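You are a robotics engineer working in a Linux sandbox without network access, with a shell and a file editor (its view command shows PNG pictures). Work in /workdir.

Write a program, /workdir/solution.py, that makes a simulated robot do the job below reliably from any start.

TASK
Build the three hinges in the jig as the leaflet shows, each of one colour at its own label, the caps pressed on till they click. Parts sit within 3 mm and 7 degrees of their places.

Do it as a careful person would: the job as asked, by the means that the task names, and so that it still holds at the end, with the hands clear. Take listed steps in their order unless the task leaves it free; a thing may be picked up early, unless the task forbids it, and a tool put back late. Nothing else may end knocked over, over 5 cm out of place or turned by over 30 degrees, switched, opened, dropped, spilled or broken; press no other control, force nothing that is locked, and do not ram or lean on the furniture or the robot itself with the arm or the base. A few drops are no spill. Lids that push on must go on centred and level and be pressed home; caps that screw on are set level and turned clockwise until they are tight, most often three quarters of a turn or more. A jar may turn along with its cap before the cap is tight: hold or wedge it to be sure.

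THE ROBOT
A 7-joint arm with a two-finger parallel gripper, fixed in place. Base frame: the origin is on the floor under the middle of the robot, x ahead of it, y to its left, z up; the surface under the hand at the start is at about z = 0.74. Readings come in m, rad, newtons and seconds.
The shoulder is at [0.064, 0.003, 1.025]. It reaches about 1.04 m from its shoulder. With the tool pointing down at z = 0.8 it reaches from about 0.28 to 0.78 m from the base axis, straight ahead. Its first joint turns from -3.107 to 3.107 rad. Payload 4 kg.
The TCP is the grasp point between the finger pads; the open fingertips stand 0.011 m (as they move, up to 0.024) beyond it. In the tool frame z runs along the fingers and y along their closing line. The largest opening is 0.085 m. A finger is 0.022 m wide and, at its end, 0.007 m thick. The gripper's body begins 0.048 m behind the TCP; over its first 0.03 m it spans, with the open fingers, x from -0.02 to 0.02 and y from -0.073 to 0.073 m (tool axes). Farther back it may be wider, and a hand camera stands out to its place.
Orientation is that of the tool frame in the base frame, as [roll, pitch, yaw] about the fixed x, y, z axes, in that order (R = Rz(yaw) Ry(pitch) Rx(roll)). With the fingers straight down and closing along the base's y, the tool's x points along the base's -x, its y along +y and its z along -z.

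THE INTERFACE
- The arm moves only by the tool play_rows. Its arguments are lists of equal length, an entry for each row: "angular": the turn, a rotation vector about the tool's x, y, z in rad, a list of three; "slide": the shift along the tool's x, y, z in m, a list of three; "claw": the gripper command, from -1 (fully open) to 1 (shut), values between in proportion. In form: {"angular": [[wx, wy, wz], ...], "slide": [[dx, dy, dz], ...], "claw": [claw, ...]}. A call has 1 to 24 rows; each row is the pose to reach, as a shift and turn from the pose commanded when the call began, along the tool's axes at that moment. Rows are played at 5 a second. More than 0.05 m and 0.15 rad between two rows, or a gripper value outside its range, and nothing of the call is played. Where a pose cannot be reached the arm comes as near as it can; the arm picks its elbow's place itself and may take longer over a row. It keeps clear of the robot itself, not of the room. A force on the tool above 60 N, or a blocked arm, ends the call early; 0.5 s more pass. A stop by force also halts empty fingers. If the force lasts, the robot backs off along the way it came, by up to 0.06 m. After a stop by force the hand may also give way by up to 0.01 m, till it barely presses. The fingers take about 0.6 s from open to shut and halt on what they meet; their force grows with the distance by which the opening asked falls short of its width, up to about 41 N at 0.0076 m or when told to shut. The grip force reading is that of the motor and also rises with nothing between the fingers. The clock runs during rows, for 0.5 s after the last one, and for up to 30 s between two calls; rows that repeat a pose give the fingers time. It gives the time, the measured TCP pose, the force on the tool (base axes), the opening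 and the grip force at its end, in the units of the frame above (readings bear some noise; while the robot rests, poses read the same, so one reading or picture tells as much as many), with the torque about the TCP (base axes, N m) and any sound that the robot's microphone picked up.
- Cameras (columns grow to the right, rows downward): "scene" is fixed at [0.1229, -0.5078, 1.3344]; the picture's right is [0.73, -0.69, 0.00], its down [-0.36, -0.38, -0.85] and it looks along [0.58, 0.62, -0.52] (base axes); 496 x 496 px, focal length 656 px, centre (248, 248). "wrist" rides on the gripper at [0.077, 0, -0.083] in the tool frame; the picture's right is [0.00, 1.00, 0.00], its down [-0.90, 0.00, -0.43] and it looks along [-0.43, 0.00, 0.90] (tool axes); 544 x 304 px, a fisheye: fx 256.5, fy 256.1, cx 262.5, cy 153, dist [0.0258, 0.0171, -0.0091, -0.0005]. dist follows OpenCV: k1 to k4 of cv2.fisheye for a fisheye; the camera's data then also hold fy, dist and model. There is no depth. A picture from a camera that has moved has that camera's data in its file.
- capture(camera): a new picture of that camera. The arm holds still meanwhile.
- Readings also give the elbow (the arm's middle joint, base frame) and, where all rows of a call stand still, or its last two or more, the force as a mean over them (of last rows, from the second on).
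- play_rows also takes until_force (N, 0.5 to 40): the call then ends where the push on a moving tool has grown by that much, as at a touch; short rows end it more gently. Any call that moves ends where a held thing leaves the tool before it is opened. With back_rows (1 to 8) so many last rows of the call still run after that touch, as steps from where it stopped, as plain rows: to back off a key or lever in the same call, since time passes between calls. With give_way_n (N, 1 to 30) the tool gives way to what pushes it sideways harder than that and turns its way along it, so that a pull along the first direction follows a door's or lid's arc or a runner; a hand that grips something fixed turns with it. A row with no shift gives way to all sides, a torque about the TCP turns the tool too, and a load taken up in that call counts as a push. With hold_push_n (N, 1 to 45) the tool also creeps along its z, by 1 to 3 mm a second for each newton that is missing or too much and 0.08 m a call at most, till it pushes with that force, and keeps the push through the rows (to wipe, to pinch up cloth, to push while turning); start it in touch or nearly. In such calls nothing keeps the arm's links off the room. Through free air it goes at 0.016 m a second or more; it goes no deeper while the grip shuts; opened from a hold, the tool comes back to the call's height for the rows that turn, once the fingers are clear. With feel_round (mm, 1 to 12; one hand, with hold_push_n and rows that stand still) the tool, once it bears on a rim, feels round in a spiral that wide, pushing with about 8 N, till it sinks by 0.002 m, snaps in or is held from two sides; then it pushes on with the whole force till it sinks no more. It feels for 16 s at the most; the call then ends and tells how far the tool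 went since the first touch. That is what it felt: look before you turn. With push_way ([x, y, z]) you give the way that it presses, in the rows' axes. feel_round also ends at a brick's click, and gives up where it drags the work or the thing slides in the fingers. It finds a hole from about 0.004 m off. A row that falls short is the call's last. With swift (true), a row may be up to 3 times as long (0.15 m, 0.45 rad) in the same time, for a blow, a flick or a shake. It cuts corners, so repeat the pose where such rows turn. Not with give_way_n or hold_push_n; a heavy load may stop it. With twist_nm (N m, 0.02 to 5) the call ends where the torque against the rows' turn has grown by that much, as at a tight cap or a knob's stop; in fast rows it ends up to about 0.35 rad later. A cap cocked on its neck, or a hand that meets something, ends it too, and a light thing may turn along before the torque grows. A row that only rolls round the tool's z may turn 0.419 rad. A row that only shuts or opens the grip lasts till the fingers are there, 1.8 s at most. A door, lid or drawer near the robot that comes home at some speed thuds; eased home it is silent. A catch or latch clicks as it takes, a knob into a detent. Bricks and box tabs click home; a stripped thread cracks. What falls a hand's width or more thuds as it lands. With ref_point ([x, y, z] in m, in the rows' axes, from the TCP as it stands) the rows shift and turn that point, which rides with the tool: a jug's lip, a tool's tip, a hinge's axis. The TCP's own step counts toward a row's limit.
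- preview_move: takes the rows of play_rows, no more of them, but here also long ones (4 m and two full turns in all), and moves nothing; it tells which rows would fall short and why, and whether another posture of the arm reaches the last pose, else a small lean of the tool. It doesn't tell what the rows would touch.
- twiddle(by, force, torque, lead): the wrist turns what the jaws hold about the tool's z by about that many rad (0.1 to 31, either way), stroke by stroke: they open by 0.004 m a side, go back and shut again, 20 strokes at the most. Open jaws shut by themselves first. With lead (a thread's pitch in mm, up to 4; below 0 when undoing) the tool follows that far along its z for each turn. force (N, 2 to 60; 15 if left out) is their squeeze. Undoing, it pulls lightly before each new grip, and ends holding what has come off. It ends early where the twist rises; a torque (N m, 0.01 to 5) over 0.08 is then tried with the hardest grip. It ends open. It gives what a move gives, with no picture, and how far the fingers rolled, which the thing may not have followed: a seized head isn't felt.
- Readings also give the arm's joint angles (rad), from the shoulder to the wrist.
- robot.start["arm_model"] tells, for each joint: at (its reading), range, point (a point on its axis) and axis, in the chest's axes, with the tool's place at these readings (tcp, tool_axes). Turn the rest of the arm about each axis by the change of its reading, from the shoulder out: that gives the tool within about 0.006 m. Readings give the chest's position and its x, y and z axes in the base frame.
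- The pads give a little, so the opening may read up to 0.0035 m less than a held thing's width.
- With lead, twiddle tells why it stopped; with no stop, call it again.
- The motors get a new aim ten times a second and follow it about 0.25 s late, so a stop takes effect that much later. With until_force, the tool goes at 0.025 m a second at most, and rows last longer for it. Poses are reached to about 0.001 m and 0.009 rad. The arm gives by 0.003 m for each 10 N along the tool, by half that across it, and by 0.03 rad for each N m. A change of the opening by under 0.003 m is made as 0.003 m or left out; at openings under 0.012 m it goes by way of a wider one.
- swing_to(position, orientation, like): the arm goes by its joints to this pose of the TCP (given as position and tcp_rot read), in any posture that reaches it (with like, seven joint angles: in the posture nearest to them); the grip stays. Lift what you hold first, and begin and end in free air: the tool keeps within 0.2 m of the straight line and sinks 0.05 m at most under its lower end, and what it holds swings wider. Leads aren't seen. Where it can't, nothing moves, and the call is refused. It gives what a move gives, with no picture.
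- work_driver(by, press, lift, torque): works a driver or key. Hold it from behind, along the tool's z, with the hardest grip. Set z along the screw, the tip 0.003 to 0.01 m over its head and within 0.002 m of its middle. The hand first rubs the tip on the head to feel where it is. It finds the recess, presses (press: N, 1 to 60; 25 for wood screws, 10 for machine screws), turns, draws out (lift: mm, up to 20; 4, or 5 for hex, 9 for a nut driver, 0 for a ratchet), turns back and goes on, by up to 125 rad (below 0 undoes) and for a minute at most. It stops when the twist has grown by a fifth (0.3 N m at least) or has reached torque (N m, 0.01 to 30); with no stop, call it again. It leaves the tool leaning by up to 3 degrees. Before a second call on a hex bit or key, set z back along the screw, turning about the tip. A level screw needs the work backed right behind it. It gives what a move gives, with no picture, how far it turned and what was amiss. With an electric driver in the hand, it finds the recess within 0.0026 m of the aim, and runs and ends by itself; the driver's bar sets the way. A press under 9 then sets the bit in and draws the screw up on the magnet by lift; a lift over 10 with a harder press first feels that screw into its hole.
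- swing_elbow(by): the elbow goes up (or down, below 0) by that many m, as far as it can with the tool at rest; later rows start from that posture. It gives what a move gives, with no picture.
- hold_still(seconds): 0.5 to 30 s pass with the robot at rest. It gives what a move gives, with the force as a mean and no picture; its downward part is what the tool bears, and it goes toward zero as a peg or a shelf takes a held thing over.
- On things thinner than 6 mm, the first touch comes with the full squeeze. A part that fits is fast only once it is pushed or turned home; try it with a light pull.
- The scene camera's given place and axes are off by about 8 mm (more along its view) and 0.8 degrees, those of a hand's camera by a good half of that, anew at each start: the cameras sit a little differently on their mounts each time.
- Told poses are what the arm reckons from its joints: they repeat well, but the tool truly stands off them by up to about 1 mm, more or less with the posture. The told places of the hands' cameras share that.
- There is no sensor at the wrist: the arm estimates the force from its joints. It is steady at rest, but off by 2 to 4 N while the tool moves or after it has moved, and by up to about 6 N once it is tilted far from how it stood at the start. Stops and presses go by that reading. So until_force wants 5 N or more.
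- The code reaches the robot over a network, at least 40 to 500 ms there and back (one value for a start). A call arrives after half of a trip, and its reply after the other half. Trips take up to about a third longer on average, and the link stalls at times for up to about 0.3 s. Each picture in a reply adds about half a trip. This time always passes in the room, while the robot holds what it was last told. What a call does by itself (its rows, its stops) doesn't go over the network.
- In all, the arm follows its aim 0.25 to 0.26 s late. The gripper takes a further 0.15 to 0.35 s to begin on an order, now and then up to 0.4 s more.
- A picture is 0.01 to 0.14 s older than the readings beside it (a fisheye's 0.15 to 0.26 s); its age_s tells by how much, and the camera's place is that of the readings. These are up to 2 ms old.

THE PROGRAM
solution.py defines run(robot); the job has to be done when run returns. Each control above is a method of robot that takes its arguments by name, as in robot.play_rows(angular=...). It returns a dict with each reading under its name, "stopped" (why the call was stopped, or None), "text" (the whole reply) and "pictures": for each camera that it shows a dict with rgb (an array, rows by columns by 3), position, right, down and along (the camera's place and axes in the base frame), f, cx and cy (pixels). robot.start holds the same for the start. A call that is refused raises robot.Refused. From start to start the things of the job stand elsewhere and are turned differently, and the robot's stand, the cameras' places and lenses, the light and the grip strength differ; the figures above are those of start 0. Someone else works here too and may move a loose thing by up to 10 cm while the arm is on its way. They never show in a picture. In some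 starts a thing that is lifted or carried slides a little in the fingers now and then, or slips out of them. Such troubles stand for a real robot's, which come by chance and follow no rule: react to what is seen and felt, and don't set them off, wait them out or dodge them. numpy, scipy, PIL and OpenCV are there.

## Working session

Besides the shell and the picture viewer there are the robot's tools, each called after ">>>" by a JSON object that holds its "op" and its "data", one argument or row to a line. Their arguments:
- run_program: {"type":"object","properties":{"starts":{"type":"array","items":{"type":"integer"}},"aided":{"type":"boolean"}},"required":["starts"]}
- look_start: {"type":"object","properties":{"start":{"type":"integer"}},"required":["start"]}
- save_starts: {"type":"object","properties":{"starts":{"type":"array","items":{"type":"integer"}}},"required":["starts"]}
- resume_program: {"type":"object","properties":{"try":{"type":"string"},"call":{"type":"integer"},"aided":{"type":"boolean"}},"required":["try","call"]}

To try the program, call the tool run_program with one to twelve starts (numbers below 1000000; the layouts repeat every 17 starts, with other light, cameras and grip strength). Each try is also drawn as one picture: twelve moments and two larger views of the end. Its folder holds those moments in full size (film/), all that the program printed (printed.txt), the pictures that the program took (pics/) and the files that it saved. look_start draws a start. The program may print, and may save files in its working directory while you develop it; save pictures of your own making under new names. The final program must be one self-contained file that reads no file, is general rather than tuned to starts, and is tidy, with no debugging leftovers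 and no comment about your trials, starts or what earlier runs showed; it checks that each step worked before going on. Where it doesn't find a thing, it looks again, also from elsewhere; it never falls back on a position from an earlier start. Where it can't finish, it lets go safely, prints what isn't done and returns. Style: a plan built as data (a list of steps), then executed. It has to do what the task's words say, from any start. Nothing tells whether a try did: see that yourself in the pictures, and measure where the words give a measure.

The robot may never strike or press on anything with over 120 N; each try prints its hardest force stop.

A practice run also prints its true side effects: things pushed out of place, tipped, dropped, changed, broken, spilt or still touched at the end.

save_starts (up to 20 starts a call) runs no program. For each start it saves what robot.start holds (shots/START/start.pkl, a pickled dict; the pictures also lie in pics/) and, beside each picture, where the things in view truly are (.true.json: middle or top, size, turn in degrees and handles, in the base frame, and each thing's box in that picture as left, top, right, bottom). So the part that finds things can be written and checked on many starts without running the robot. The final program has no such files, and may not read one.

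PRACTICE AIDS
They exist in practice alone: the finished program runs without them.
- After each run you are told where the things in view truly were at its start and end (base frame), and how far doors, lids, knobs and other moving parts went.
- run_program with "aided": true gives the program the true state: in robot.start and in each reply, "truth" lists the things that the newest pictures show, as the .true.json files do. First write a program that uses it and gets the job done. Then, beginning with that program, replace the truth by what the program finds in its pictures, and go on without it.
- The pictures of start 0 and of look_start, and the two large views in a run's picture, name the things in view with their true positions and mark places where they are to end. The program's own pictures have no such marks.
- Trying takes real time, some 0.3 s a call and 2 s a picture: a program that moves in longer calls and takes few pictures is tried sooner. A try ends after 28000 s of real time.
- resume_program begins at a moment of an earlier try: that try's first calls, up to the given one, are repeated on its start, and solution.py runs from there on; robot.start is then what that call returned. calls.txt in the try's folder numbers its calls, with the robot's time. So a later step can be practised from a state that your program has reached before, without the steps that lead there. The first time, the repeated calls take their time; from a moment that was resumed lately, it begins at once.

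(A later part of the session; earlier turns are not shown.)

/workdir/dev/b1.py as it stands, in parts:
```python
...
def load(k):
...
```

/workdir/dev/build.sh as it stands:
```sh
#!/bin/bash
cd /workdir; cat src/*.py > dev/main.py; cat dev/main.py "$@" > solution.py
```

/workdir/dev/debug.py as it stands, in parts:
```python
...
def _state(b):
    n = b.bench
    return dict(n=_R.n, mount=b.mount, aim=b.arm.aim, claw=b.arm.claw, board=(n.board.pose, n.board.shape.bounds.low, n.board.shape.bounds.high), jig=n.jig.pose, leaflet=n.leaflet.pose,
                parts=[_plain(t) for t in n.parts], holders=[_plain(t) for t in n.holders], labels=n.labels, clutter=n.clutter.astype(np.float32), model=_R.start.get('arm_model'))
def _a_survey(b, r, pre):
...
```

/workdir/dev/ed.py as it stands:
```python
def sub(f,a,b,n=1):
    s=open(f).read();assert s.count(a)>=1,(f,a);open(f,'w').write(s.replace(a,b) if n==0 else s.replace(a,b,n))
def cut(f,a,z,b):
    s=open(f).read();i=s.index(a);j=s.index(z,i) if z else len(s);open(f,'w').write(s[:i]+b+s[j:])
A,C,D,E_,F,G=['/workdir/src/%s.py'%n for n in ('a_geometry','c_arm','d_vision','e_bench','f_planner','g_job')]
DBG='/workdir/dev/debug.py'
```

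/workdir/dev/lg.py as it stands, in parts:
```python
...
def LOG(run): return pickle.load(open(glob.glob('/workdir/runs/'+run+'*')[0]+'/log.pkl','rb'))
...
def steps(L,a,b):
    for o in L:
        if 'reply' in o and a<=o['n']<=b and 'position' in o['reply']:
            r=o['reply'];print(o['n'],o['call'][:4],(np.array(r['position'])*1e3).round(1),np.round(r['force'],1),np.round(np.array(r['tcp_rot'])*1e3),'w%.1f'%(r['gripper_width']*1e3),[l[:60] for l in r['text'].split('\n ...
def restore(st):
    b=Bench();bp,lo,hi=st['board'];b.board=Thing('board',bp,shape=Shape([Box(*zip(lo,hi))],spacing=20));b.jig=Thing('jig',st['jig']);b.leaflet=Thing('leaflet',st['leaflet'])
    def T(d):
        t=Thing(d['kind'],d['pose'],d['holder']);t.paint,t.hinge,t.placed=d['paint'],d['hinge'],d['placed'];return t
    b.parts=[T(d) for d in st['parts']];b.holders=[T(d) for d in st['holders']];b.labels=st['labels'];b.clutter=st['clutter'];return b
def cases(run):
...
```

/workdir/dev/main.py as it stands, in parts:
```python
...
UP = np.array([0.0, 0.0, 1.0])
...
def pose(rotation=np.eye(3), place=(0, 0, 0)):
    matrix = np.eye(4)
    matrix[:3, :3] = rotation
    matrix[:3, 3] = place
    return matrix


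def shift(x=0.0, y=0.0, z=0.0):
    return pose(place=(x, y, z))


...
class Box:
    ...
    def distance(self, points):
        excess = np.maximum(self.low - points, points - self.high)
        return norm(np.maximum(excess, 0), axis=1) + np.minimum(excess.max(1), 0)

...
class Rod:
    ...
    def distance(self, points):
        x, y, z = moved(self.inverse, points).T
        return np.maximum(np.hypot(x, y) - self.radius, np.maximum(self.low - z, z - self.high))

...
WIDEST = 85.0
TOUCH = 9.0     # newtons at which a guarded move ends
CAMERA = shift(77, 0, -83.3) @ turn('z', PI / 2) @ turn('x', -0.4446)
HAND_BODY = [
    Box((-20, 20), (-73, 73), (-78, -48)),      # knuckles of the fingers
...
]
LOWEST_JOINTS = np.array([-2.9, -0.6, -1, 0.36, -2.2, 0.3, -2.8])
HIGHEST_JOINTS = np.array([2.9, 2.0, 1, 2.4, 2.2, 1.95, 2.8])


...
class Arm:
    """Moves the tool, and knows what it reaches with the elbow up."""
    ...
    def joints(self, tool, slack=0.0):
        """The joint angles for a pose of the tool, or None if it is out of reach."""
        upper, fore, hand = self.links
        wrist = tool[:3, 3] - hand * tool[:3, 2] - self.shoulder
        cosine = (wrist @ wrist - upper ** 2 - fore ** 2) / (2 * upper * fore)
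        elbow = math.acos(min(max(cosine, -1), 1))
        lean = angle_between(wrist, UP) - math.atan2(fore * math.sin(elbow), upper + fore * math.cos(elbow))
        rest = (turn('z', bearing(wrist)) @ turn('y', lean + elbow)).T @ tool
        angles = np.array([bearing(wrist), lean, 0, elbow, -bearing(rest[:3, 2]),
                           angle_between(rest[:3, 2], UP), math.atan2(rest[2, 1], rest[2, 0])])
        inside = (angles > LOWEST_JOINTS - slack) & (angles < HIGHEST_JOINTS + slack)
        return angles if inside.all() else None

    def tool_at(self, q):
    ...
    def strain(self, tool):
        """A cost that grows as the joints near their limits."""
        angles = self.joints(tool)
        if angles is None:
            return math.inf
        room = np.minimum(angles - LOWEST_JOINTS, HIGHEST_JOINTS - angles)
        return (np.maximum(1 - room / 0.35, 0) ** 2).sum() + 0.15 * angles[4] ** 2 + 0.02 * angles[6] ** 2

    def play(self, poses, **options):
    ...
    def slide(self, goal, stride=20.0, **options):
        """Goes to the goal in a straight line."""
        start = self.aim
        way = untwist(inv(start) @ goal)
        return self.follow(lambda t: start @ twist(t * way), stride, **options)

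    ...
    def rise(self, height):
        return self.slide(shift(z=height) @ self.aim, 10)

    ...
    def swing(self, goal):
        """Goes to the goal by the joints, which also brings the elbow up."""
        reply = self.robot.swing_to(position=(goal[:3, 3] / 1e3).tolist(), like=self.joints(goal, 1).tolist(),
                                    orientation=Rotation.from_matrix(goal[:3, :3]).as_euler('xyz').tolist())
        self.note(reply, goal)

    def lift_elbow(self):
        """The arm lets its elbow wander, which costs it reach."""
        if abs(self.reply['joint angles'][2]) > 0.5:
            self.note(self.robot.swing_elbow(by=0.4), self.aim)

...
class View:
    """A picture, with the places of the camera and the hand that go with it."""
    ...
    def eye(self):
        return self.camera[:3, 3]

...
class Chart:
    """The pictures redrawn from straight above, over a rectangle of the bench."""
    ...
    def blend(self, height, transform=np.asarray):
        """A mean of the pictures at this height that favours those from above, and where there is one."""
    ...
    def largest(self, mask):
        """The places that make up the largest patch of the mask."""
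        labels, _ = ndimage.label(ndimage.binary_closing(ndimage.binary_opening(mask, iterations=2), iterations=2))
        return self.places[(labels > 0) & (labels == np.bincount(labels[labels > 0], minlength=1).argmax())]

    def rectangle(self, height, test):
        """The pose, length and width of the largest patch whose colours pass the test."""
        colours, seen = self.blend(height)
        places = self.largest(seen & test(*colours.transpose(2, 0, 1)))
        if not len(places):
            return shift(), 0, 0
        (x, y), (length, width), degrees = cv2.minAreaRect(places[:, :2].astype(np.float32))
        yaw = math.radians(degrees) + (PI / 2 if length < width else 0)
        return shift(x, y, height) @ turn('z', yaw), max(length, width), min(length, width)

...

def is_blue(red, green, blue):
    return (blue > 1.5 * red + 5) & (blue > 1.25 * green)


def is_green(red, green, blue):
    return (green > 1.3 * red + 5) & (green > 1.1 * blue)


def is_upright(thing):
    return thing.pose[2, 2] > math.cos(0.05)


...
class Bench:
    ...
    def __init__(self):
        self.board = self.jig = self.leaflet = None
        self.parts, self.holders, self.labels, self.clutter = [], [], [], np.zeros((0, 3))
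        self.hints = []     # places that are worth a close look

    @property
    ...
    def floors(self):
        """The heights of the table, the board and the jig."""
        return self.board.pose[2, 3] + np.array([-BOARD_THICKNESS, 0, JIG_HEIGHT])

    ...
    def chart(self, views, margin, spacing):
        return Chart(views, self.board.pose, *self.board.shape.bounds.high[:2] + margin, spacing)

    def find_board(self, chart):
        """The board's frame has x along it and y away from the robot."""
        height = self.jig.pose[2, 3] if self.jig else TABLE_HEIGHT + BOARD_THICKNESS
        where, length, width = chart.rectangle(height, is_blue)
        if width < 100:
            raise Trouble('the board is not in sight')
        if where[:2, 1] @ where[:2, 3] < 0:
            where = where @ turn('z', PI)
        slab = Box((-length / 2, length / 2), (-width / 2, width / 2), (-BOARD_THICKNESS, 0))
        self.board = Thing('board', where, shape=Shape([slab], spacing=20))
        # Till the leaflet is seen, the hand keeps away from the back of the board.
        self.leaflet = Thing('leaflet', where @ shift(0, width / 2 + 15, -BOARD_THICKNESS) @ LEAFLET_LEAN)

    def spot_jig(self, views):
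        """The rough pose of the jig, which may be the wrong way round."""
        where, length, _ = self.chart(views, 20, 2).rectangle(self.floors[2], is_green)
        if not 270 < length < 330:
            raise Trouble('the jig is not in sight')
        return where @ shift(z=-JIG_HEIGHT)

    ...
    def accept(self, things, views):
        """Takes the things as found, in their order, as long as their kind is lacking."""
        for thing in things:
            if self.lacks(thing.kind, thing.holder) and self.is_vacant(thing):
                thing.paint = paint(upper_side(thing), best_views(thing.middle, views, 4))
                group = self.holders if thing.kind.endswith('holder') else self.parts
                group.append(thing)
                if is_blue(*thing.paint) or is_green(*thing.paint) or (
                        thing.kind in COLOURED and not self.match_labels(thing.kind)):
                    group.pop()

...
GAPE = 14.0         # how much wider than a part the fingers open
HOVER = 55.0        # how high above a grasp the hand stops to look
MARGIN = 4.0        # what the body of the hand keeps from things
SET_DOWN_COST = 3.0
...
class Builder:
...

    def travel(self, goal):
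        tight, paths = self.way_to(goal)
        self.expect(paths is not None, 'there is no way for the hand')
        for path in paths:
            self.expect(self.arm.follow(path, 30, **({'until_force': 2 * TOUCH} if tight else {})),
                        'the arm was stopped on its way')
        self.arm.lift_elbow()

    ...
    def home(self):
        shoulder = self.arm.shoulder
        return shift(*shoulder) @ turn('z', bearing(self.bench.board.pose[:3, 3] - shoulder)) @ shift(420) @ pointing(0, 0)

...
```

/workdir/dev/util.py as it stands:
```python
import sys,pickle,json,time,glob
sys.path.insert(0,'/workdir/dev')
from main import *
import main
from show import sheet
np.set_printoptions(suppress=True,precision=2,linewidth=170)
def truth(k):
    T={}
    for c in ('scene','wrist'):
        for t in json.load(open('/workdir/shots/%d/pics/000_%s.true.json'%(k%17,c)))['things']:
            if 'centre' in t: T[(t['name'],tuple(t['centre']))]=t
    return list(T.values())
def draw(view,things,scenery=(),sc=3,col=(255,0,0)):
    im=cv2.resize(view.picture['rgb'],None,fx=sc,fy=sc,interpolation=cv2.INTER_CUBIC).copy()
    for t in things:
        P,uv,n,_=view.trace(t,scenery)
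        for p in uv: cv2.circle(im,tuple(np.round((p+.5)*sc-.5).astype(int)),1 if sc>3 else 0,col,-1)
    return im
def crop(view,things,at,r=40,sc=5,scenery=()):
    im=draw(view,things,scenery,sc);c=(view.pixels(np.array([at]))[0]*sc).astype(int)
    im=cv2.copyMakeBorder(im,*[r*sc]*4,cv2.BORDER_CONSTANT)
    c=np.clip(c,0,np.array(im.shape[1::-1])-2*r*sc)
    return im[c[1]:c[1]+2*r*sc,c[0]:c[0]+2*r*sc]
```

```bash
cd /workdir && cat > dev/py <<'E'
#!/bin/bash
PYTHONPATH=/workdir/dev:$PYTHONPATH exec python "$@"
E
chmod +x dev/py; dev/py - <<'E'
from lg import *
L=LOG('015_start53')
for a in (68,207,362): steps(L,a,a+3)
for k in list(range(17))+list(range(900,920)):
    st=pickle.load(open('shots/%d/start.pkl'%k,'rb'))
    ch=Chart([View(st['pictures']['scene'])],shift(400),700,1100,4)
    c,seen=ch.blend(750)
    lg=np.log(c+1);ref=np.median(lg[seen],0);t=lg-ref
    blue=t@[-1,0,1]
    out=[]
    for th in (0.25,0.3,0.35,0.4):
        w,l,wd=ch.rectangle(750,lambda r,g,b:blue>th);out.append('%d %dx%d'%(w[0,3],l,wd))
    w,l,wd=ch.rectangle(750,is_blue)
    m=blue>0.3
    print(k,np.exp(ref).round(),'blue %.2f'%np.median(blue[m&seen]),out,'old %d %dx%d'%(w[0,3],l,wd))
E
```

```text
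68 play [549.1 222.5 790.3] [ 0.3 -1.1  1.6] [3141.    2.  -75.] w31.5 
69 play [549.2 222.5 790.6] [ 0.6 -0.7  2.2] [3141.    0.  -75.] w17.1 
70 play [548.8 222.6 845.6] [-1.5 -0.1 -0.4] [-3141.     0.   -73.] w0.0 ['stopped in row 7: the held thing left the tool; the commande']
71 play [548.8 222.6 845.6] [-1.4 -0.3 -0.4] [-3141.     2.   -75.] w0.0 
207 play [545.5 205.  773.1] [-0.3 -1.1 -0.2] [3140.  134. 2534.] w50.5 
208 play [545.4 204.8 773.8] [-0.9  0.   3.1] [-3141.   133.  2534.] w36.1 
209 play [545.4 205.2 825.5] [-0.5 -1.9 -1.3] [3138.  134. 2534.] w14.4 ['stopped in row 6: the held thing left the tool; the commande']
210 play [545.3 205.3 825.4] [-0.4 -1.7 -1.4] [3138.  134. 2534.] w0.0 
362 play [498.2 104.1 795.1] [ 0.6 -0.2  1.3] [-3138.    -5.  1335.] w31.5 
363 play [498.2 104.  795.2] [ 0.3 -0.4  1.1] [-3138.    -5.  1337.] w17.1 
364 play [498.3 104.5 839.7] [ 0.6 -1.4 -0.1] [-3138.    -7.  1337.] w0.0 ['stopped in row 5: the held thing left the tool; the commande']
365 play [498.4 104.5 839.8] [ 0.4 -1.4 -0.1] [-3138.    -5.  1337.] w0.0 
0 [83. 89. 96.] blue 0.58 ['656 732x280', '656 732x280', '656 731x279', '656 728x280'] old 656 732x280
1 [101. 117. 102.] blue 0.55 ['710 756x276', '710 752x276', '710 752x276', '709 751x275'] old 710 753x274
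2 [ 86.  92. 102.] blue 0.57 ['626 768x292', '624 768x288', '624 768x288', '624 768x288'] old 624 768x288
3 [107. 123. 122.] blue 0.48 ['664 776x280', '663 771x279', '664 768x280', '663 768x277'] old 664 772x280
4 [ 99. 106. 114.] blue 0.59 ['384 749x280', '384 749x280', '384 750x277', '383 747x276'] old 384 749x280
5 [114. 118. 124.] blue 0.61 ['552 762x287', '553 759x286', '552 758x285', '552 758x283'] old 552 758x285
6 [126. 140. 144.] blue 0.58 ['606 766x289', '606 766x287', '605 765x286', '605 764x285'] old 606 765x287
7 [78. 80. 84.] blue 0.55 ['674 756x292', '674 756x292', '674 756x284', '672 758x279'] old 672 758x279
8 [103. 113. 129.] blue 0.56 ['678 764x292', '674 765x284', '673 765x281', '676 764x280'] old 674 768x284
9 [107. 116. 111.] blue 0.60 ['578 738x271', '578 738x270', '578 735x267', '578 735x267'] old 578 736x268
10 [77. 84. 98.] blue 0.58 ['625 791x287', '626 787x286', '625 787x285', '625 786x285'] old 625 791x288
11 [ 79.  88. 100.] blue 0.53 ['664 769x285', '666 768x284', '666 768x284', '663 768x283'] old 664 769x285
12 [104. 113. 130.] blue 0.56 ['711 763x285', '710 761x284', '709 759x283', '710 758x282'] old 711 763x286
13 [77. 85. 92.] blue 0.63 ['659 754x282', '661 753x280', '661 753x280', '663 751x279'] old 661 753x280
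14 [127. 133. 136.] blue 0.61 ['656 791x287', '656 792x288', '654 791x283', '654 791x283'] old 654 791x283
15 [ 95. 102. 111.] blue 0.59 ['610 764x284', '610 764x284', '610 763x283', '610 764x282'] old 610 764x284
16 [115. 127. 143.] blue 0.54 ['613 778x287', '613 778x287', '612 778x286', '613 774x285'] old 613 778x288
900 [ 92. 115. 112.] blue 0.56 ['616 755x279', '617 756x279', '618 755x275', '618 755x275'] old 616 756x280
901 [158. 170. 180.] blue 0.51 ['660 720x272', '660 716x272', '660 708x272', '660 704x272'] old 660 708x272
902 [85. 89. 96.] blue 0.56 ['716 780x288', '716 780x288', '716 780x288', '718 776x284'] old 716 780x288
903 [106. 116. 131.] blue 0.55 ['618 763x283', '618 764x284', '617 762x283', '616 760x281'] old 618 764x284
904 [103. 114. 118.] blue 0.56 ['652 744x272', '652 744x272', '652 739x271', '651 735x271'] old 652 740x272
905 [108. 109. 119.] blue 0.58 ['379 763x280', '378 760x280', '377 760x280', '378 758x280'] old 379 758x280
906 [ 92.  99. 120.] blue 0.53 ['562 760x280', '562 760x280', '562 760x280', '563 758x280'] old 563 760x282
907 [ 96.  96. 100.] blue 0.63 ['607 761x284', '606 756x284', '607 757x281', '607 757x281'] old 607 757x280
908 [100. 104. 111.] blue 0.55 ['641 759x282', '641 758x279', '641 755x278', '641 754x277'] old 641 756x278
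909 [ 94.  97. 102.] blue 0.52 ['642 750x286', '641 750x285', '641 750x283', '641 751x282'] old 641 751x282
910 [ 93. 108. 129.] blue 0.42 ['620 767x287', '618 766x283', '616 557x281', '689 318x200'] old 618 767x291
911 [ 91.  97. 110.] blue 0.54 ['606 775x283', '606 775x283', '606 775x283', '604 777x283'] old 606 775x283
912 [ 92.  97. 108.] blue 0.57 ['650 739x275', '650 740x276', '650 740x276', '648 742x274'] old 650 740x276
913 [86. 90. 97.] blue 0.57 ['709 759x283', '711 761x283', '710 761x281', '710 760x276'] old 710 761x281
914 [ 85.  90. 102.] blue 0.56 ['658 754x281', '656 753x277', '657 752x277', '657 750x276'] old 656 753x277
915 [86. 89. 97.] blue 0.58 ['646 760x278', '646 756x276', '646 756x276', '646 756x276'] old 646 756x276
916 [ 83.  90. 106.] blue 0.57 ['606 744x276', '606 743x275', '605 743x274', '605 740x273'] old 606 744x276
917 [107. 121. 115.] blue 0.56 ['621 770x284', '620 767x283', '620 767x282', '620 766x282'] old 620 766x282
918 [114. 122. 130.] blue 0.62 ['668 764x280', '668 764x280', '667 763x279', '667 762x280'] old 668 764x280
919 [77. 85. 99.] blue 0.60 ['700 787x288', '701 787x288', '700 786x286', '700 784x285'] old 700 787x289
```

```bash
cd /workdir && cp -r src tmp/src_015 && dev/py - <<'E'
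from lg import *
BLUE, GREEN = np.array([-1, 0, 1]), np.array([-0.7, 1.4, -0.7])
import collections
for run in sorted(glob.glob('runs/01[45]*')):
    L=LOG(run[5:]);S=[o for o in L if o.get('tag')=='state']
    if not S: 
        V=[View(p['picture'],np.eye(4),85,6) for p in L if p.get('tag')=='look'][:10]
        print(run,'no state',len(V));continue
    b=restore(S[0]['state']);V=[View(p['picture'],S[0]['state']['mount'],85,1.5) for p in L if p.get('tag')=='look' and p['n']<=S[0]['n']][:-5]
    c,seen=b.chart(V,140,3).blend(750);grey=np.median(c[seen],0)+1
    t=np.log((c+1)/grey);bl=t@BLUE;gr=t@GREEN
    K=collections.defaultdict(list)
    for o in L:
        if 'state' in o:
            for p in o['state']['parts']+o['state']['holders']: K[p['kind']].append(np.log(p['paint']/grey))
    print(run,grey.round(),'board %.2f jig %.2f'%(np.median(bl[seen&(bl>.28)]),np.median(gr[seen&(gr>.28)])),{k[:8]:'%.2f/%.2f'%((np.array(v)@BLUE).max(),(np.array(v)@GREEN).max()) for k,v in K.items()})
E
```

```text
runs/014_start34 [ 93. 106. 124.] board 0.35 jig 0.58 {'round le': '-0.29/0.49', 'square l': '-0.21/0.60', 'pin': '-0.23/0.10', 'washer': '-0.85/0.16', 'cap': '-0.15/0.45', 'cap hold': '-0.37/0.08'}
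runs/014_start38 [81. 84. 95.] board 0.48 jig 0.59 {'square l': '-0.04/0.66', 'round le': '-0.14/0.50', 'pin': '-0.09/0.09', 'washer': '-0.74/0.10', 'cap': '-0.06/0.57', 'cap hold': '-0.23/0.07'}Traceback (most recent call last):
  File "<stdin>", line 15, in <module>
TypeError: unsupported operand type(s) for /: 'NoneType' and 'float'
```

```bash
cd /workdir && dev/py - <<'E'
from lg import *
import collections
def pc(x): return np.percentile(x,[5,15,30,50,70,90,97]).round(2)
for k in (0,3,5,900,901,906,910,919):
    st=pickle.load(open('shots/%d/start.pkl'%k,'rb'))
    c,seen=Chart([View(st['pictures']['scene'])],shift(400),700,1100,4).blend(750);l=np.log(c[seen]+1)
    print(k,pc(l[:,2]-l[:,0]))
for run in sorted(glob.glob('runs/01[45]*')):
    L=LOG(run[5:]);S=[o for o in L if o.get('tag')=='state']
    if not S: continue
    b=restore(S[0]['state']);V=[View(p['picture'],S[0]['state']['mount'],85,1.5) for p in L if p.get('tag')=='look' and p['n']<=S[0]['n']][:-5]
    ch=b.chart(V,140,3);c,seen=ch.blend(750);l=np.log(c+1);bl=l[...,2]-l[...,0]
    grey=np.median(l[seen&(bl<np.median(bl[seen]))],0);t=l-grey
    onj=(b.jig.distance(ch.places.reshape(-1,3)+760*UP)<-3).reshape(seen.shape);onb=(b.board.distance(ch.places.reshape(-1,3)+745*UP)<-3).reshape(seen.shape)&~onj
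    f=lambda x:np.round([x[2]-x[0],x[1]-x[0],x[1]-x[2]],2)
    P=np.array([np.log(p['paint'])-grey for o in L if 'state' in o for p in o['state']['parts']+o['state']['holders'] if p['paint'] is not None])
    print(run[5:],pc(bl[seen]),'board',f(np.median(t[onb&seen],0)),'jig',f(np.median(t[onj&seen],0)),'parts max',(P[:,2]-P[:,0]).max().round(2),(P[:,1]-P[:,0]).max().round(2))
E
```

```text
0 [-0.07 -0.06 -0.    0.07  0.09  0.73  0.81]
3 [-0.13 -0.09 -0.05  0.01  0.08  0.59  0.67]
5 [-0.14 -0.09 -0.07  0.05  0.06  0.64  0.76]
900 [-0.05 -0.    0.03  0.1   0.17  0.72  0.8 ]
901 [-0.1  -0.05 -0.    0.01  0.11  0.6   0.69]
906 [-0.03 -0.01  0.03  0.12  0.14  0.76  0.85]
910 [-0.05 -0.05 -0.01  0.08  0.1   0.75  0.82]
919 [0.02 0.04 0.16 0.18 0.19 0.81 0.91]
014_start34 [-0.11 -0.04  0.04  0.05  0.52  0.65  0.69] board [ 0.6   0.23 -0.37] jig [0.09 0.4  0.31] parts max 0.12 0.04
014_start38 [-0.12 -0.03  0.03  0.04  0.49  0.65  0.69] board [nan nan nan] jig [0.09 0.42 0.33] parts max 0.11 0.02
014_start39 [-0.1  -0.    0.06  0.07  0.55  0.68  0.72] board [ 0.62  0.23 -0.39] jig [0.1  0.43 0.32] parts max 0.04 0.01
014_start40 [-0.03  0.07  0.11  0.12  0.61  0.73  0.77] board [ 0.61  0.23 -0.37] jig [0.1  0.43 0.33] parts max 0.09 0.02
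014_start41 [-0.07  0.05  0.08  0.09  0.59  0.7   0.74] board [ 0.63  0.23 -0.4 ] jig [0.11 0.44 0.33] parts max 0.05 -0.0
014_start47 [-0.12 -0.06  0.02  0.03  0.51  0.63  0.67] board [ 0.62  0.22 -0.39] jig [0.08 0.4  0.32] parts max 0.14 0.05
014_start48 [-0.15 -0.04 -0.    0.    0.45  0.59  0.63] board [ 0.6   0.23 -0.38] jig [0.09 0.4  0.31] parts max 0.07 0.01
014_start50 [-0.08  0.01  0.07  0.08  0.56  0.69  0.72] board [ 0.62  0.22 -0.39] jig [0.1  0.43 0.33] parts max 0.1 0.01
015_start52 [-0.08  0.04  0.07  0.07  0.56  0.67  0.71] board [ 0.61  0.23 -0.38] jig [0.1  0.43 0.33] parts max 0.08 0.01
015_start53 [-0.03  0.04  0.11  0.12  0.56  0.71  0.74] board [ 0.59  0.22 -0.37] jig [0.11 0.41 0.31] parts max 0.07 0.02
015_start55 [-0.08  0.02  0.07  0.08  0.53  0.68  0.72] board [ 0.6   0.22 -0.38] jig [0.1  0.42 0.31] parts max 0.05 0.01
015_start64 [-0.06  0.04  0.1   0.1   0.61  0.72  0.76] board [ 0.66  0.25 -0.41] jig [0.11 0.42 0.31] parts max 0.09 0.01
015_start67 [-0.18 -0.1  -0.04 -0.03  0.45  0.57  0.61] board [ 0.61  0.22 -0.39] jig [0.11 0.44 0.33] parts max 0.05 0.01
numpy/_core/fromnumeric.py:3860: RuntimeWarning: Mean of empty slice.
  return _methods._mean(a, axis=axis, dtype=dtype,
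numpy/_core/_methods.py:136: RuntimeWarning: invalid value encountered in divide
  ret = um.true_divide(
```

```bash
cd /workdir && dev/py - <<'E'
from lg import *
for run in ('015_start52','015_start64'):
    L=[o for o in LOG(run) if 'reply' in o and 'joint angles' in o['reply']]
    i=next(i for i,o in enumerate(L) if o['reply']['joint angles'][5]<0)
    for o in L[i-4:i+5]:
        r=o['reply'];print(run,o['n'],o['call'],len(o['args'].get('claw',[])),np.round(r['joint angles'],2),np.round(np.array(r['position'])*1e3),[l[:70] for l in r['text'].split('\n') if 'reach' in l])
# how low does q6 get in all runs, and how far q3 wanders
for run in sorted(glob.glob('runs/01[45]*')):
    Q=np.array([o['reply']['joint angles'] for o in LOG(run[5:]) if 'reply' in o and 'joint angles' in o['reply']][2:] or [[0]*7])
    print(run[5:],Q.min(0).round(2),Q.max(0).round(2))
E
```

```text
015_start52 239 swing_elbow 0 [-0.47  1.13 -0.22  0.62 -0.05  1.31  1.23] [ 744. -215.  856.] ['out of reach, approached as far as the arm can: row 1']
015_start52 240 play_rows 2 [-0.47  1.13 -0.22  0.62 -0.04  1.31  1.23] [ 744. -215.  855.] []
015_start52 242 play_rows 9 [-0.37  0.83 -0.03  1.34 -0.24  0.57  0.54] [ 725. -200.  851.] []
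015_start52 243 play_rows 2 [-0.37  0.83 -0.03  1.34 -0.24  0.57  0.54] [ 725. -200.  851.] []
015_start52 245 play_rows 9 [-1.16  1.2  -0.96  1.71 -0.26 -0.04  1.44] [ 699. -215.  826.] []
015_start52 246 swing_elbow 0 [-0.87  0.97 -0.39  1.72  1.34 -0.46 -0.46] [ 698. -216.  825.] ['out of reach, approached as far as the arm can: row 1']
015_start52 247 play_rows 2 [-0.87  0.97 -0.39  1.72  1.34 -0.45 -0.46] [ 698. -216.  825.] []
015_start52 249 play_rows 3 [-0.88  0.91 -0.41  1.72  1.44 -0.43 -0.59] [ 698. -215.  855.] []
015_start52 250 play_rows 22 [-0.03  1.26  1.25  0.67  1.71 -1.7  -3.06] [ 748. -129.  860.] ['out of reach, approached as far as the arm can: row 16 (row 16: joint ']
015_start64 158 play_rows 12 [ 0.22  1.06 -0.13  0.79  0.18  1.36  0.76] [693. 153. 836.] []
015_start64 159 play_rows 2 [ 0.22  1.06 -0.13  0.79  0.18  1.36  0.76] [693. 153. 836.] []
015_start64 161 play_rows 15 [ 0.59  0.77  0.35  1.61  0.03  0.44 -0.67] [659. 156. 830.] []
015_start64 162 play_rows 2 [ 0.59  0.77  0.35  1.61  0.03  0.44 -0.67] [659. 156. 829.] []
015_start64 164 play_rows 5 [ 1.05  0.94  0.8   1.95  0.04 -0.1  -0.99] [638. 162. 814.] []
015_start64 165 swing_elbow 0 [ 0.7   0.8   0.24  1.94 -1.22 -0.41  0.46] [639. 162. 814.] ['out of reach, approached as far as the arm can: row 1']
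015_start64 166 play_rows 2 [ 0.7   0.8   0.24  1.94 -1.22 -0.41  0.46] [638. 162. 813.] []
015_start64 168 play_rows 3 [ 0.74  0.74  0.3   1.94 -1.37 -0.36  0.62] [638. 162. 843.] []
015_start64 169 play_rows 18 [-0.11  1.17 -0.77  0.68 -2.71 -1.49  1.72] [699. 132. 865.] []
014_start34 [-1.11  0.32 -1.1   0.68 -0.86  0.38 -2.45] [1.19 1.13 0.91 2.05 0.75 1.38 2.48]
014_start38 [-1.92  0.28 -0.99  0.49 -0.94  0.28 -2.46] [0.63 1.44 0.87 2.04 0.82 1.36 2.36]
014_start39 [-0.15  0.28 -0.85  0.41 -0.86 -0.26 -2.46] [1.9  1.39 0.89 2.12 1.34 1.67 2.  ]
014_start40 [-1.54  0.1  -1.02  0.4  -0.64  0.21 -2.47] [1.85 1.16 1.07 2.25 1.27 1.43 2.11]
014_start41 [-1.02 -0.26 -0.82  0.59 -1.33  0.09 -2.53] [1.58 1.35 0.71 2.41 2.03 1.74 2.27]
014_start47 [-1.59  0.18 -1.15  0.37 -0.85  0.31 -2.08] [1.69 1.23 0.91 2.22 0.66 1.6  2.1 ]
014_start48 [-1.49  0.29 -1.24  0.42 -1.18 -0.22 -3.03] [0.85 1.28 0.86 2.13 1.58 1.67 2.32]
014_start50 [-1.3   0.24 -1.03  0.68 -1.14  0.16 -2.36] [1.65 1.42 1.13 2.16 1.2  1.54 2.52]
015_start52 [-1.18  0.37 -1.    0.44 -0.95 -1.78 -3.07] [0.93 1.33 1.46 2.03 2.88 1.53 1.92]
015_start53 [-1.31  0.28 -1.9   0.26 -3.02 -2.06 -2.61] [1.62 1.47 1.03 2.2  1.46 1.8  3.07]
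015_start54 [-1.07  0.29 -0.63  1.16 -0.32  0.49 -1.23] [0.87 0.77 0.28 2.02 0.51 1.27 1.06]
015_start55 [-2.29  0.33 -1.09  0.03 -1.35 -0.33 -2.68] [0.64 1.53 1.01 2.16 1.39 1.95 2.58]
015_start64 [-1.18  0.28 -1.93  0.68 -2.92 -2.06 -2.46] [1.27 1.6  0.8  2.14 1.28 1.36 3.06]
015_start67 [-1.92  0.27 -1.44  0.29 -1.41 -0.01 -2.57] [1.86 1.54 1.39 2.13 1.55 2.05 2.63]
```

```bash
cd /workdir && cat > dev/q1.py <<'E'
from lg import *
class R: pass
def arm_of(L,k=0):
    r=R();st=pickle.load(open('/workdir/shots/%d/start.pkl'%k,'rb'));r.start=st;return Arm(r)
def P(r): return pose(Rotation.from_euler('xyz', r['tcp_rot']).as_matrix(), 1e3*np.array(r['position']))
if __name__=='__main__':
  rows=[]
  for run in sorted(glob.glob('runs/01[45]*')):
    L=LOG(run[5:]);k=int(run[14:]);arm=arm_of(L,k%17);flipped=False;last=None
    for o in L:
        if 'reply' in o and 'joint angles' in o['reply'] and o['n']>2:
            r=o['reply'];q=np.array(r['joint angles']);m=arm.joints(P(r),9)
            if not flipped: rows.append((m[5],q[5],q[2],m[3]))
            if q[5]<0.2 and not flipped and (last is None or o['n']>last+6):
                last=o['n'];print(run[5:],o['n'],o['call'][:6],q.round(2),'model',m.round(2),'w%.0f'%(r['gripper_width']*1e3))
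            if q[5]<-0.4: flipped=True
  rows=np.array(rows)
  for a,b in ((0,.35),(.35,.45),(.45,.55),(.55,.7),(.7,.9),(.9,2)):
    s=rows[(rows[:,0]>a)&(rows[:,0]<=b)];print(a,b,len(s),np.percentile(s[:,1]-s[:,0],[0,1,10,50]).round(2),np.percentile(abs(s[:,2]),[50,90,100]).round(2))
E
dev/py dev/q1.py
```

```text
014_start39 72 play_r [1.57 0.65 0.4  2.09 1.29 0.18 1.07] model [1.29 0.63 0.   2.08 1.5  0.41 0.92] w85
014_start39 79 play_r [ 1.88  0.96  0.88  2.11  1.2  -0.25  0.98] model [1.29 0.77 0.   2.09 1.84 0.42 0.55] w68
014_start41 64 play_r [1.13 0.65 0.49 2.13 1.41 0.11 0.95] model [0.79 0.61 0.   2.12 1.57 0.4  0.86] w85
014_start41 73 play_r [1.11 0.65 0.46 2.13 1.46 0.13 0.91] model [0.79 0.61 0.   2.11 1.58 0.4  0.86] w54
014_start48 70 play_r [ 0.43  0.95  0.86  1.86  0.18  0.13 -1.28] model [-0.11  0.78  0.    1.84  1.52  0.65 -2.35] w85
014_start48 82 play_r [-1.48  1.   -1.07  2.13 -0.66 -0.1  -1.31] model [-0.79  0.65  0.    2.16 -1.77  0.74 -0.44] w18
014_start48 89 play_r [-1.3   1.07 -0.78  1.98  0.98 -0.16 -2.9 ] model [-0.79  0.87  0.    2.   -1.85  0.75 -0.35] w18
014_start50 48 play_r [ 0.85  0.59  0.69  2.1   0.57  0.16 -1.4 ] model [ 0.36  0.52  0.    2.09  1.34  0.47 -2.1 ] w85
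015_start52 230 play_r [ 0.93  0.75  0.68  2.03  0.47  0.14 -1.46] model [ 0.47  0.66  0.    2.02  1.4   0.51 -2.27] w85
015_start52 245 play_r [-1.16  1.2  -0.96  1.71 -0.26 -0.04  1.44] model [-0.62  0.92  0.    1.73 -1.86  0.72  2.56] w85
015_start53 55 play_r [-0.92  0.68 -0.8   2.07 -0.03  0.15  0.8 ] model [-0.36  0.51  0.    2.1  -1.32  0.5   1.97] w85
015_start53 121 play_r [ 1.34  1.26  0.9   1.43  0.17  0.15 -1.36] model [ 0.89  1.09  0.    1.41  1.67  0.69 -2.31] w85
015_start53 415 play_r [ 1.12  0.9   0.83  1.95  0.63  0.15 -1.78] model [ 0.58  0.74  0.    1.93  1.52  0.68 -2.46] w85
015_start53 742 play_r [-1.07  0.92 -0.75  1.9  -0.8   0.19  1.94] model [-0.58  0.75  0.    1.92 -1.5   0.68  2.43] w85
015_start53 757 play_r [ 0.92  0.85  0.83  2.09 -0.48 -0.11 -0.5 ] model [ 0.37  0.7   0.    2.07  1.83  0.61 -2.62] w85
015_start55 75 play_r [-2.13  1.04 -0.72  1.61 -0.34  0.19  1.39] model [-1.72  0.89  0.    1.63 -1.45  0.61  2.19] w85
015_start55 573 play_r [-1.76  1.01 -0.87  1.96 -0.39 -0.05  1.5 ] model [-1.21  0.78  0.    1.98 -1.76  0.63  2.59] w85
015_start55 638 play_r [-1.92  1.03 -0.83  1.65  0.13  0.19  0.93] model [-1.45  0.83  0.    1.67 -1.43  0.6   2.16] w85
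015_start64 164 play_r [ 1.05  0.94  0.8   1.95  0.04 -0.1  -0.99] model [ 0.54  0.79  0.    1.93  1.88  0.56 -2.57] w85
015_start67 48 play_r [ 0.82  0.58  0.63  2.1   0.7   0.19 -1.53] model [ 0.37  0.52  0.    2.08  1.31  0.48 -2.08] w85
015_start67 417 play_r [-0.89  0.94 -0.83  1.92 -0.21 -0.01  1.22] model [-0.35  0.74  0.    1.94 -1.72  0.58  2.45] w85
015_start67 563 play_r [ 1.52  0.92  0.82  2.03  0.81  0.18 -2.08] model [ 0.98  0.77  0.    2.01  1.51  0.74 -2.62] w85
015_start67 582 play_r [-0.88  0.94 -0.83  1.91 -0.29 -0.01  1.29] model [-0.35  0.74  0.    1.93 -1.71  0.58  2.45] w85
015_start67 633 play_r [ 1.15  0.89  0.89  2.03  0.68  0.09 -1.81] model [ 0.57  0.71  0.    2.01  1.58  0.68 -2.52] w85Traceback (most recent call last):
  File "/workdir/dev/q1.py", line 19, in <module>
    s=rows[(rows[:,0]>a)&(rows[:,0]<=b)];print(a,b,len(s),np.percentile(s[:,1]-s[:,0],[0,1,10,50]).round(2),np.percentile(abs(s[:,2]),[50,90,100]).round(2))
                                                          ~~~~~~~~~~~~~^^^^^^^^^^^^^^^^^^^^^^^^^^^
    return _quantile_unchecked(
        a, q, axis, out, overwrite_input, method, keepdims, weights)
    return _ureduce(a,
                    func=_quantile_ureduce_func,
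    ...<5 lines>...
                    overwrite_input=overwrite_input,
                    method=method)
    r = func(a, **kwargs)
    result = _quantile(arr,
                       quantiles=q,
    ...<2 lines>...
                       out=out,
                       weights=wgt)
    slices_having_nans = np.isnan(arr[-1, ...])
                                  ~~~^^^^^^^^^
IndexError: index -1 is out of bounds for axis 0 with size 0
```

```bash
cd /workdir && dev/py - <<'E'
from ed import *
# A: colour cast
sub(E_,'''def is_blue(red, green, blue):
    return (blue > 1.5 * red + 5) & (blue > 1.25 * green)


def is_green(red, green, blue):
    return (green > 1.3 * red + 5) & (green > 1.1 * blue)
''','''def is_blue(colours, grey):
    red, _, blue = np.moveaxis(colours / grey, -1, 0)
    return blue > 1.35 * red


def is_green(colours, grey):
    red, green, blue = np.moveaxis(colours / grey, -1, 0)
    return green > 1.17 * np.maximum(red, blue)
''')
sub(E_,'''        self.hints = []     # places that are worth a close look
''','''        self.grey = None    # the colour of the table, which tells the cast of the pictures
        self.hints = []     # places that are worth a close look
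''')
sub(E_,'''        where, length, width = chart.rectangle(height, is_blue)
''','''        colours, seen = chart.blend(height)
        blueness = (colours[..., 2] + 1) / (colours[..., 0] + 1)
        self.grey = np.median(colours[seen & (blueness <= np.median(blueness[seen]))], 0) + 1
        where, length, width = chart.rectangle(seen & is_blue(colours, self.grey), height)
''')
sub(E_,'''        where, length, _ = self.chart(views, 20, 2).rectangle(self.floors[2], is_green)
''','''        chart = self.chart(views, 20, 2)
        colours, seen = chart.blend(self.floors[2])
        where, length, _ = chart.rectangle(seen & is_green(colours, self.grey), self.floors[2])
''')
sub(E_,'is_blue(*thing.paint) or is_green(*thing.paint) or (','is_blue(thing.paint, self.grey) or is_green(thing.paint, self.grey) or (')
sub(D,'''    def rectangle(self, height, test):
        """The pose, length and width of the largest patch whose colours pass the test."""
        colours, seen = self.blend(height)
        places = self.largest(seen & test(*colours.transpose(2, 0, 1)))
''','''    def rectangle(self, mask, height):
        """The pose, length and width of the largest patch of the mask."""
        places = self.largest(mask)
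''')
# B: wrist
sub(C,'''LOWEST_JOINTS = np.array([-2.9, -0.6, -1, 0.36, -2.2, 0.3, -2.8])
HIGHEST_JOINTS = np.array([2.9, 2.0, 1, 2.4, 2.2, 1.95, 2.8])
''','''LOWEST_JOINTS = np.array([-2.9, -0.6, -1, 0.36, -2.2, -1, -2.8])
HIGHEST_JOINTS = np.array([2.9, 2.0, 1, 2.4, 2.2, 1.95, 2.8])
LEAST_BEND = 0.2    # a wrist that is any straighter in the plane of the arm may flip over


def joint_room(angles):
    bend = angles[5] * math.cos(angles[4])
    return np.r_[np.minimum(angles - LOWEST_JOINTS, HIGHEST_JOINTS - angles), bend - LEAST_BEND]
''')
sub(C,'''        inside = (angles > LOWEST_JOINTS - slack) & (angles < HIGHEST_JOINTS + slack)
        return angles if inside.all() else None
''','''        return angles if joint_room(angles).min() > -slack else None
''')
sub(C,'''        room = np.minimum(angles - LOWEST_JOINTS, HIGHEST_JOINTS - angles)
        return (np.maximum(1 - room / 0.35, 0) ** 2).sum() + 0.15 * angles[4] ** 2 + 0.02 * angles[6] ** 2
''','''        return (np.maximum(1 - joint_room(angles) / 0.35, 0) ** 2).sum() + 0.15 * angles[4] ** 2 + 0.02 * angles[6] ** 2
''')
sub(C,'''    def lift_elbow(self):
''','''    def unwind(self, home):
        """Brings a wrist that has flipped over back, in the free air at home."""
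        if self.reply['joint angles'][5] < 0 or abs(self.reply['joint angles'][4]) > 2:
            self.rise(HOVER)
            self.slide(pose(self.aim[:3, :3], home[:3, 3]))
            self.swing(home)

    def lift_elbow(self):
''')
sub(G,'''    def travel(self, goal):
''','''    def travel(self, goal):
        self.arm.unwind(self.home)
''')
sub(F,'''HOVER = 55.0        # how high above a grasp the hand stops to look
''','')
sub(C,'''TOUCH = 9.0     # newtons at which a guarded move ends
''','''TOUCH = 9.0     # newtons at which a guarded move ends
HOVER = 55.0    # how high above a grasp the hand stops to look
''')
sub(DBG,"labels=n.labels,","labels=n.labels, grey=n.grey,")
sub('/workdir/dev/lg.py',"b.labels=st['labels'];","b.labels=st['labels'];b.grey=st.get('grey',np.array([100.,103,107]));")
E
bash dev/build.sh; cat dev/p1.py; cat dev/z4.py
```

```text
from sets import *
class R:
    def __init__(s,k): s.start=pickle.load(open('/workdir/shots/%d/start.pkl'%(k%17),'rb'));s.Refused=KeyError
def desc(T):
    z=T[:3,2];p=math.degrees(math.atan2(T[2,0],-T[2,2]));return 'r%.0f p%.0f h%.0f'%(norm(T[:2,3]),p,math.degrees(bearing(T[:3,0])))
def step(B,p,seat):
    t0=time.time();b=B.bench
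    for margin in (4,2,0):
        m=Planner(B.arm,b,p,margin).next_move(seat)
        if m.grasp: break
    else: print('  FAIL',p.kind,p.middle);return None
    fin=bool(seat) and m.place.host is seat.host
    if m.cost>2.5 or not fin or margin<4: print('  ',p.kind,'m%d c%.1f g%.1f w%.0f'%(margin,m.cost,m.grasp.cost,m.grasp.width),desc(m.start@m.grasp.grip),'->',desc(m.place.pose@m.grasp.grip),'seat' if fin else 'stand' if m.place.pose[2,2]>.9 else 'bed','%.1fs'%(time.time()-t0),flush=True)
    b.remove(p);b.add(p,shift(z=-SEATS[p.kind].drop*fin)@m.place.pose,m.place.host);return fin
if __name__=='__main__':
  for name in sys.argv[1:]:
    B=Builder(R(int(name[9:])));b=B.bench=pickle.load(open('/workdir/tmp/B_%s.pkl'%name,'rb'));print('==',name,int(name[9:])%17)
    for p in [p for p in b.parts if not is_upright(p)]:
        for _ in range(2):
            if not is_upright(p) and step(B,p,None) is None: break
    for kind in SEATS:
        for h in HINGES:
            p=min([p for p in b.parts if p.kind==kind and not p.placed and p.hinge in (h,None)],key=lambda p:p.hinge is None);p.hinge=h;seat=B.seat(kind,h)
            for n in range(4):
                r=step(B,p,seat)
                if r is None: p.pose=seat.pose;p.holder=False
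                if r is not False: p.placed=True;break
from lg import *
rows=[]
for run,n0,ids in (('015_start53',113,(9,8)),('015_start53',406,(8,1)),('015_start67',409,(7,1))):
    for n,b,new,old,T in searches(run):
        if n!=n0: continue
        print([(untwist(inv(a.tool)@c.tool)*[1,1,1,1e3,1e3,1e3]).round(1).tolist() for a,c in zip(new,old)][7:])
        N=[v.news(e,b.holders+b.parts) for v,e in zip(new,old)]
        r=[]
        for i in ids:
            im=new[i].picture['rgb'].copy();im=(im*(1-np.clip(N[i].image*3,0,1)[...,None])+np.clip(N[i].image*3,0,1)[...,None]*(255,0,0)).astype(np.uint8);r.append(im)
        r.append(old[ids[0]].picture['rgb']);rows.append(np.hstack(r))
cv2.imwrite('/workdir/tmp/a.png',np.vstack(rows)[...,::-1])
for run,a,z in (('015_start52',236,254),('015_start64',186,203)):
    for o in LOG(run):
        if 'reply' in o and a<=o['n']<=z and 'joint angles' in o['reply'] and o['call']!='capture': print(o['n'],o['call'][:7],np.round(o['reply']['joint angles'],1),(np.array(o['reply']['position'])*1e3).round())
```

```bash
cd /workdir && sed -i 's/LOWEST_JOINTS = np.array(\[-2.9, -0.6, -1, 0.36, -2.2, -1, -2.8\])/LOWEST_JOINTS = np.array([-2.9, -0.6, -1, 0.36, -2.2, 0, -2.8])/' src/c_arm.py && bash dev/build.sh && dev/py - <<'E'
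from lg import *
for f in sorted(glob.glob('tmp/B_*.pkl')):
    try:
        b=pickle.load(open(f,'rb'));print(f,len(b.parts),[p.kind for p in b.parts if not is_upright(p)])
    except Exception as e: print(f,e)
for run in sorted(glob.glob('runs/01[345]*')):
    L=LOG(run[5:]);print(run,int(run[14:])%17,[(o['n'],o.get('tag'),len(o['state']['parts']),sum(p['pose'][2,2]<.99 for p in o['state']['parts'])) for o in L if 'state' in o][:4])
E
```

```text
tmp/B_010_start17.pkl 14 []
tmp/B_010_start21.pkl 13 []
tmp/B_010_start22.pkl 13 []
tmp/B_010_start23.pkl 14 []
tmp/B_010_start24.pkl 12 []
tmp/B_010_start25.pkl 15 []
tmp/B_010_start26.pkl 15 []
tmp/B_010_start28.pkl 13 []
tmp/B_010_start29.pkl 14 []
tmp/B_010_start30.pkl 14 []
tmp/B_010_start31.pkl 14 []
tmp/B_010_start33.pkl 13 []
tmp/B_013_start13.pkl 14 []
tmp/B_013_start16.pkl 12 []
tmp/B_013_start4.pkl 13 []
tmp/B_013_start5.pkl 13 []
runs/013_start13 13 [(53, 'state', 15, np.int64(1)), (77, 'state', 15, np.int64(1)), (113, 'state', 15, np.int64(0)), (165, 'state', 14, np.int64(0))]
runs/013_start16 16 [(58, 'state', 15, np.int64(1)), (83, 'state', 15, np.int64(1)), (108, 'state', 14, np.int64(0)), (154, 'state', 15, np.int64(1))]
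runs/013_start4 4 [(51, 'state', 15, np.int64(2)), (73, 'state', 15, np.int64(2)), (100, 'state', 15, np.int64(2)), (122, 'state', 15, np.int64(2))]
runs/013_start5 5 [(52, 'state', 15, np.int64(2)), (75, 'state', 15, np.int64(2)), (140, 'state', 15, np.int64(1)), (162, 'state', 15, np.int64(1))]
runs/014_start34 0 [(51, 'state', 15, np.int64(1)), (142, 'state', 15, np.int64(0)), (158, 'state', 14, np.int64(0)), (202, 'state', 14, np.int64(0))]
runs/014_start38 4 [(99, 'state', 13, np.int64(2)), (135, 'state', 11, np.int64(0)), (327, 'state', 10, np.int64(0)), (374, 'state', 13, np.int64(2))]
runs/014_start39 5 [(57, 'state', 15, np.int64(2)), (163, 'state', 15, np.int64(0)), (185, 'state', 15, np.int64(0)), (209, 'state', 15, np.int64(0))]
runs/014_start40 6 [(53, 'state', 15, np.int64(1)), (124, 'state', 15, np.int64(0)), (147, 'state', 15, np.int64(0)), (170, 'state', 15, np.int64(0))]
runs/014_start41 7 [(49, 'state', 15, np.int64(2)), (128, 'state', 15, np.int64(0)), (150, 'state', 15, np.int64(0)), (175, 'state', 15, np.int64(0))]
runs/014_start47 13 [(51, 'state', 15, np.int64(1)), (84, 'state', 15, np.int64(0)), (98, 'state', 14, np.int64(0)), (163, 'state', 15, np.int64(0))]
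runs/014_start48 14 [(58, 'state', 15, np.int64(1)), (94, 'state', 15, np.int64(0)), (119, 'state', 15, np.int64(0)), (143, 'state', 15, np.int64(0))]
runs/014_start50 16 [(51, 'state', 15, np.int64(2)), (110, 'state', 14, np.int64(0)), (204, 'state', 14, np.int64(0)), (259, 'state', 14, np.int64(0))]
runs/015_start52 1 [(52, 'state', 15, np.int64(0)), (52, 'state', 15, np.int64(0)), (75, 'state', 15, np.int64(0)), (100, 'state', 15, np.int64(0))]
runs/015_start53 2 [(59, 'state', 15, np.int64(0)), (59, 'state', 15, np.int64(0)), (73, 'state', 14, np.int64(0)), (113, 'search', 14, np.int64(0))]
runs/015_start54 3 []
runs/015_start55 4 [(51, 'state', 13, np.int64(0)), (67, 'recognise', 13, np.int64(0)), (82, 'recognise', 14, np.int64(1)), (119, 'recognise', 14, np.int64(1))]
runs/015_start64 13 [(51, 'state', 14, np.int64(0)), (70, 'recognise', 14, np.int64(0)), (86, 'recognise', 14, np.int64(0)), (109, 'state', 15, np.int64(0))]
runs/015_start67 16 [(51, 'state', 13, np.int64(0)), (68, 'recognise', 13, np.int64(0)), (84, 'recognise', 14, np.int64(1)), (129, 'state', 14, np.int64(0))]
```

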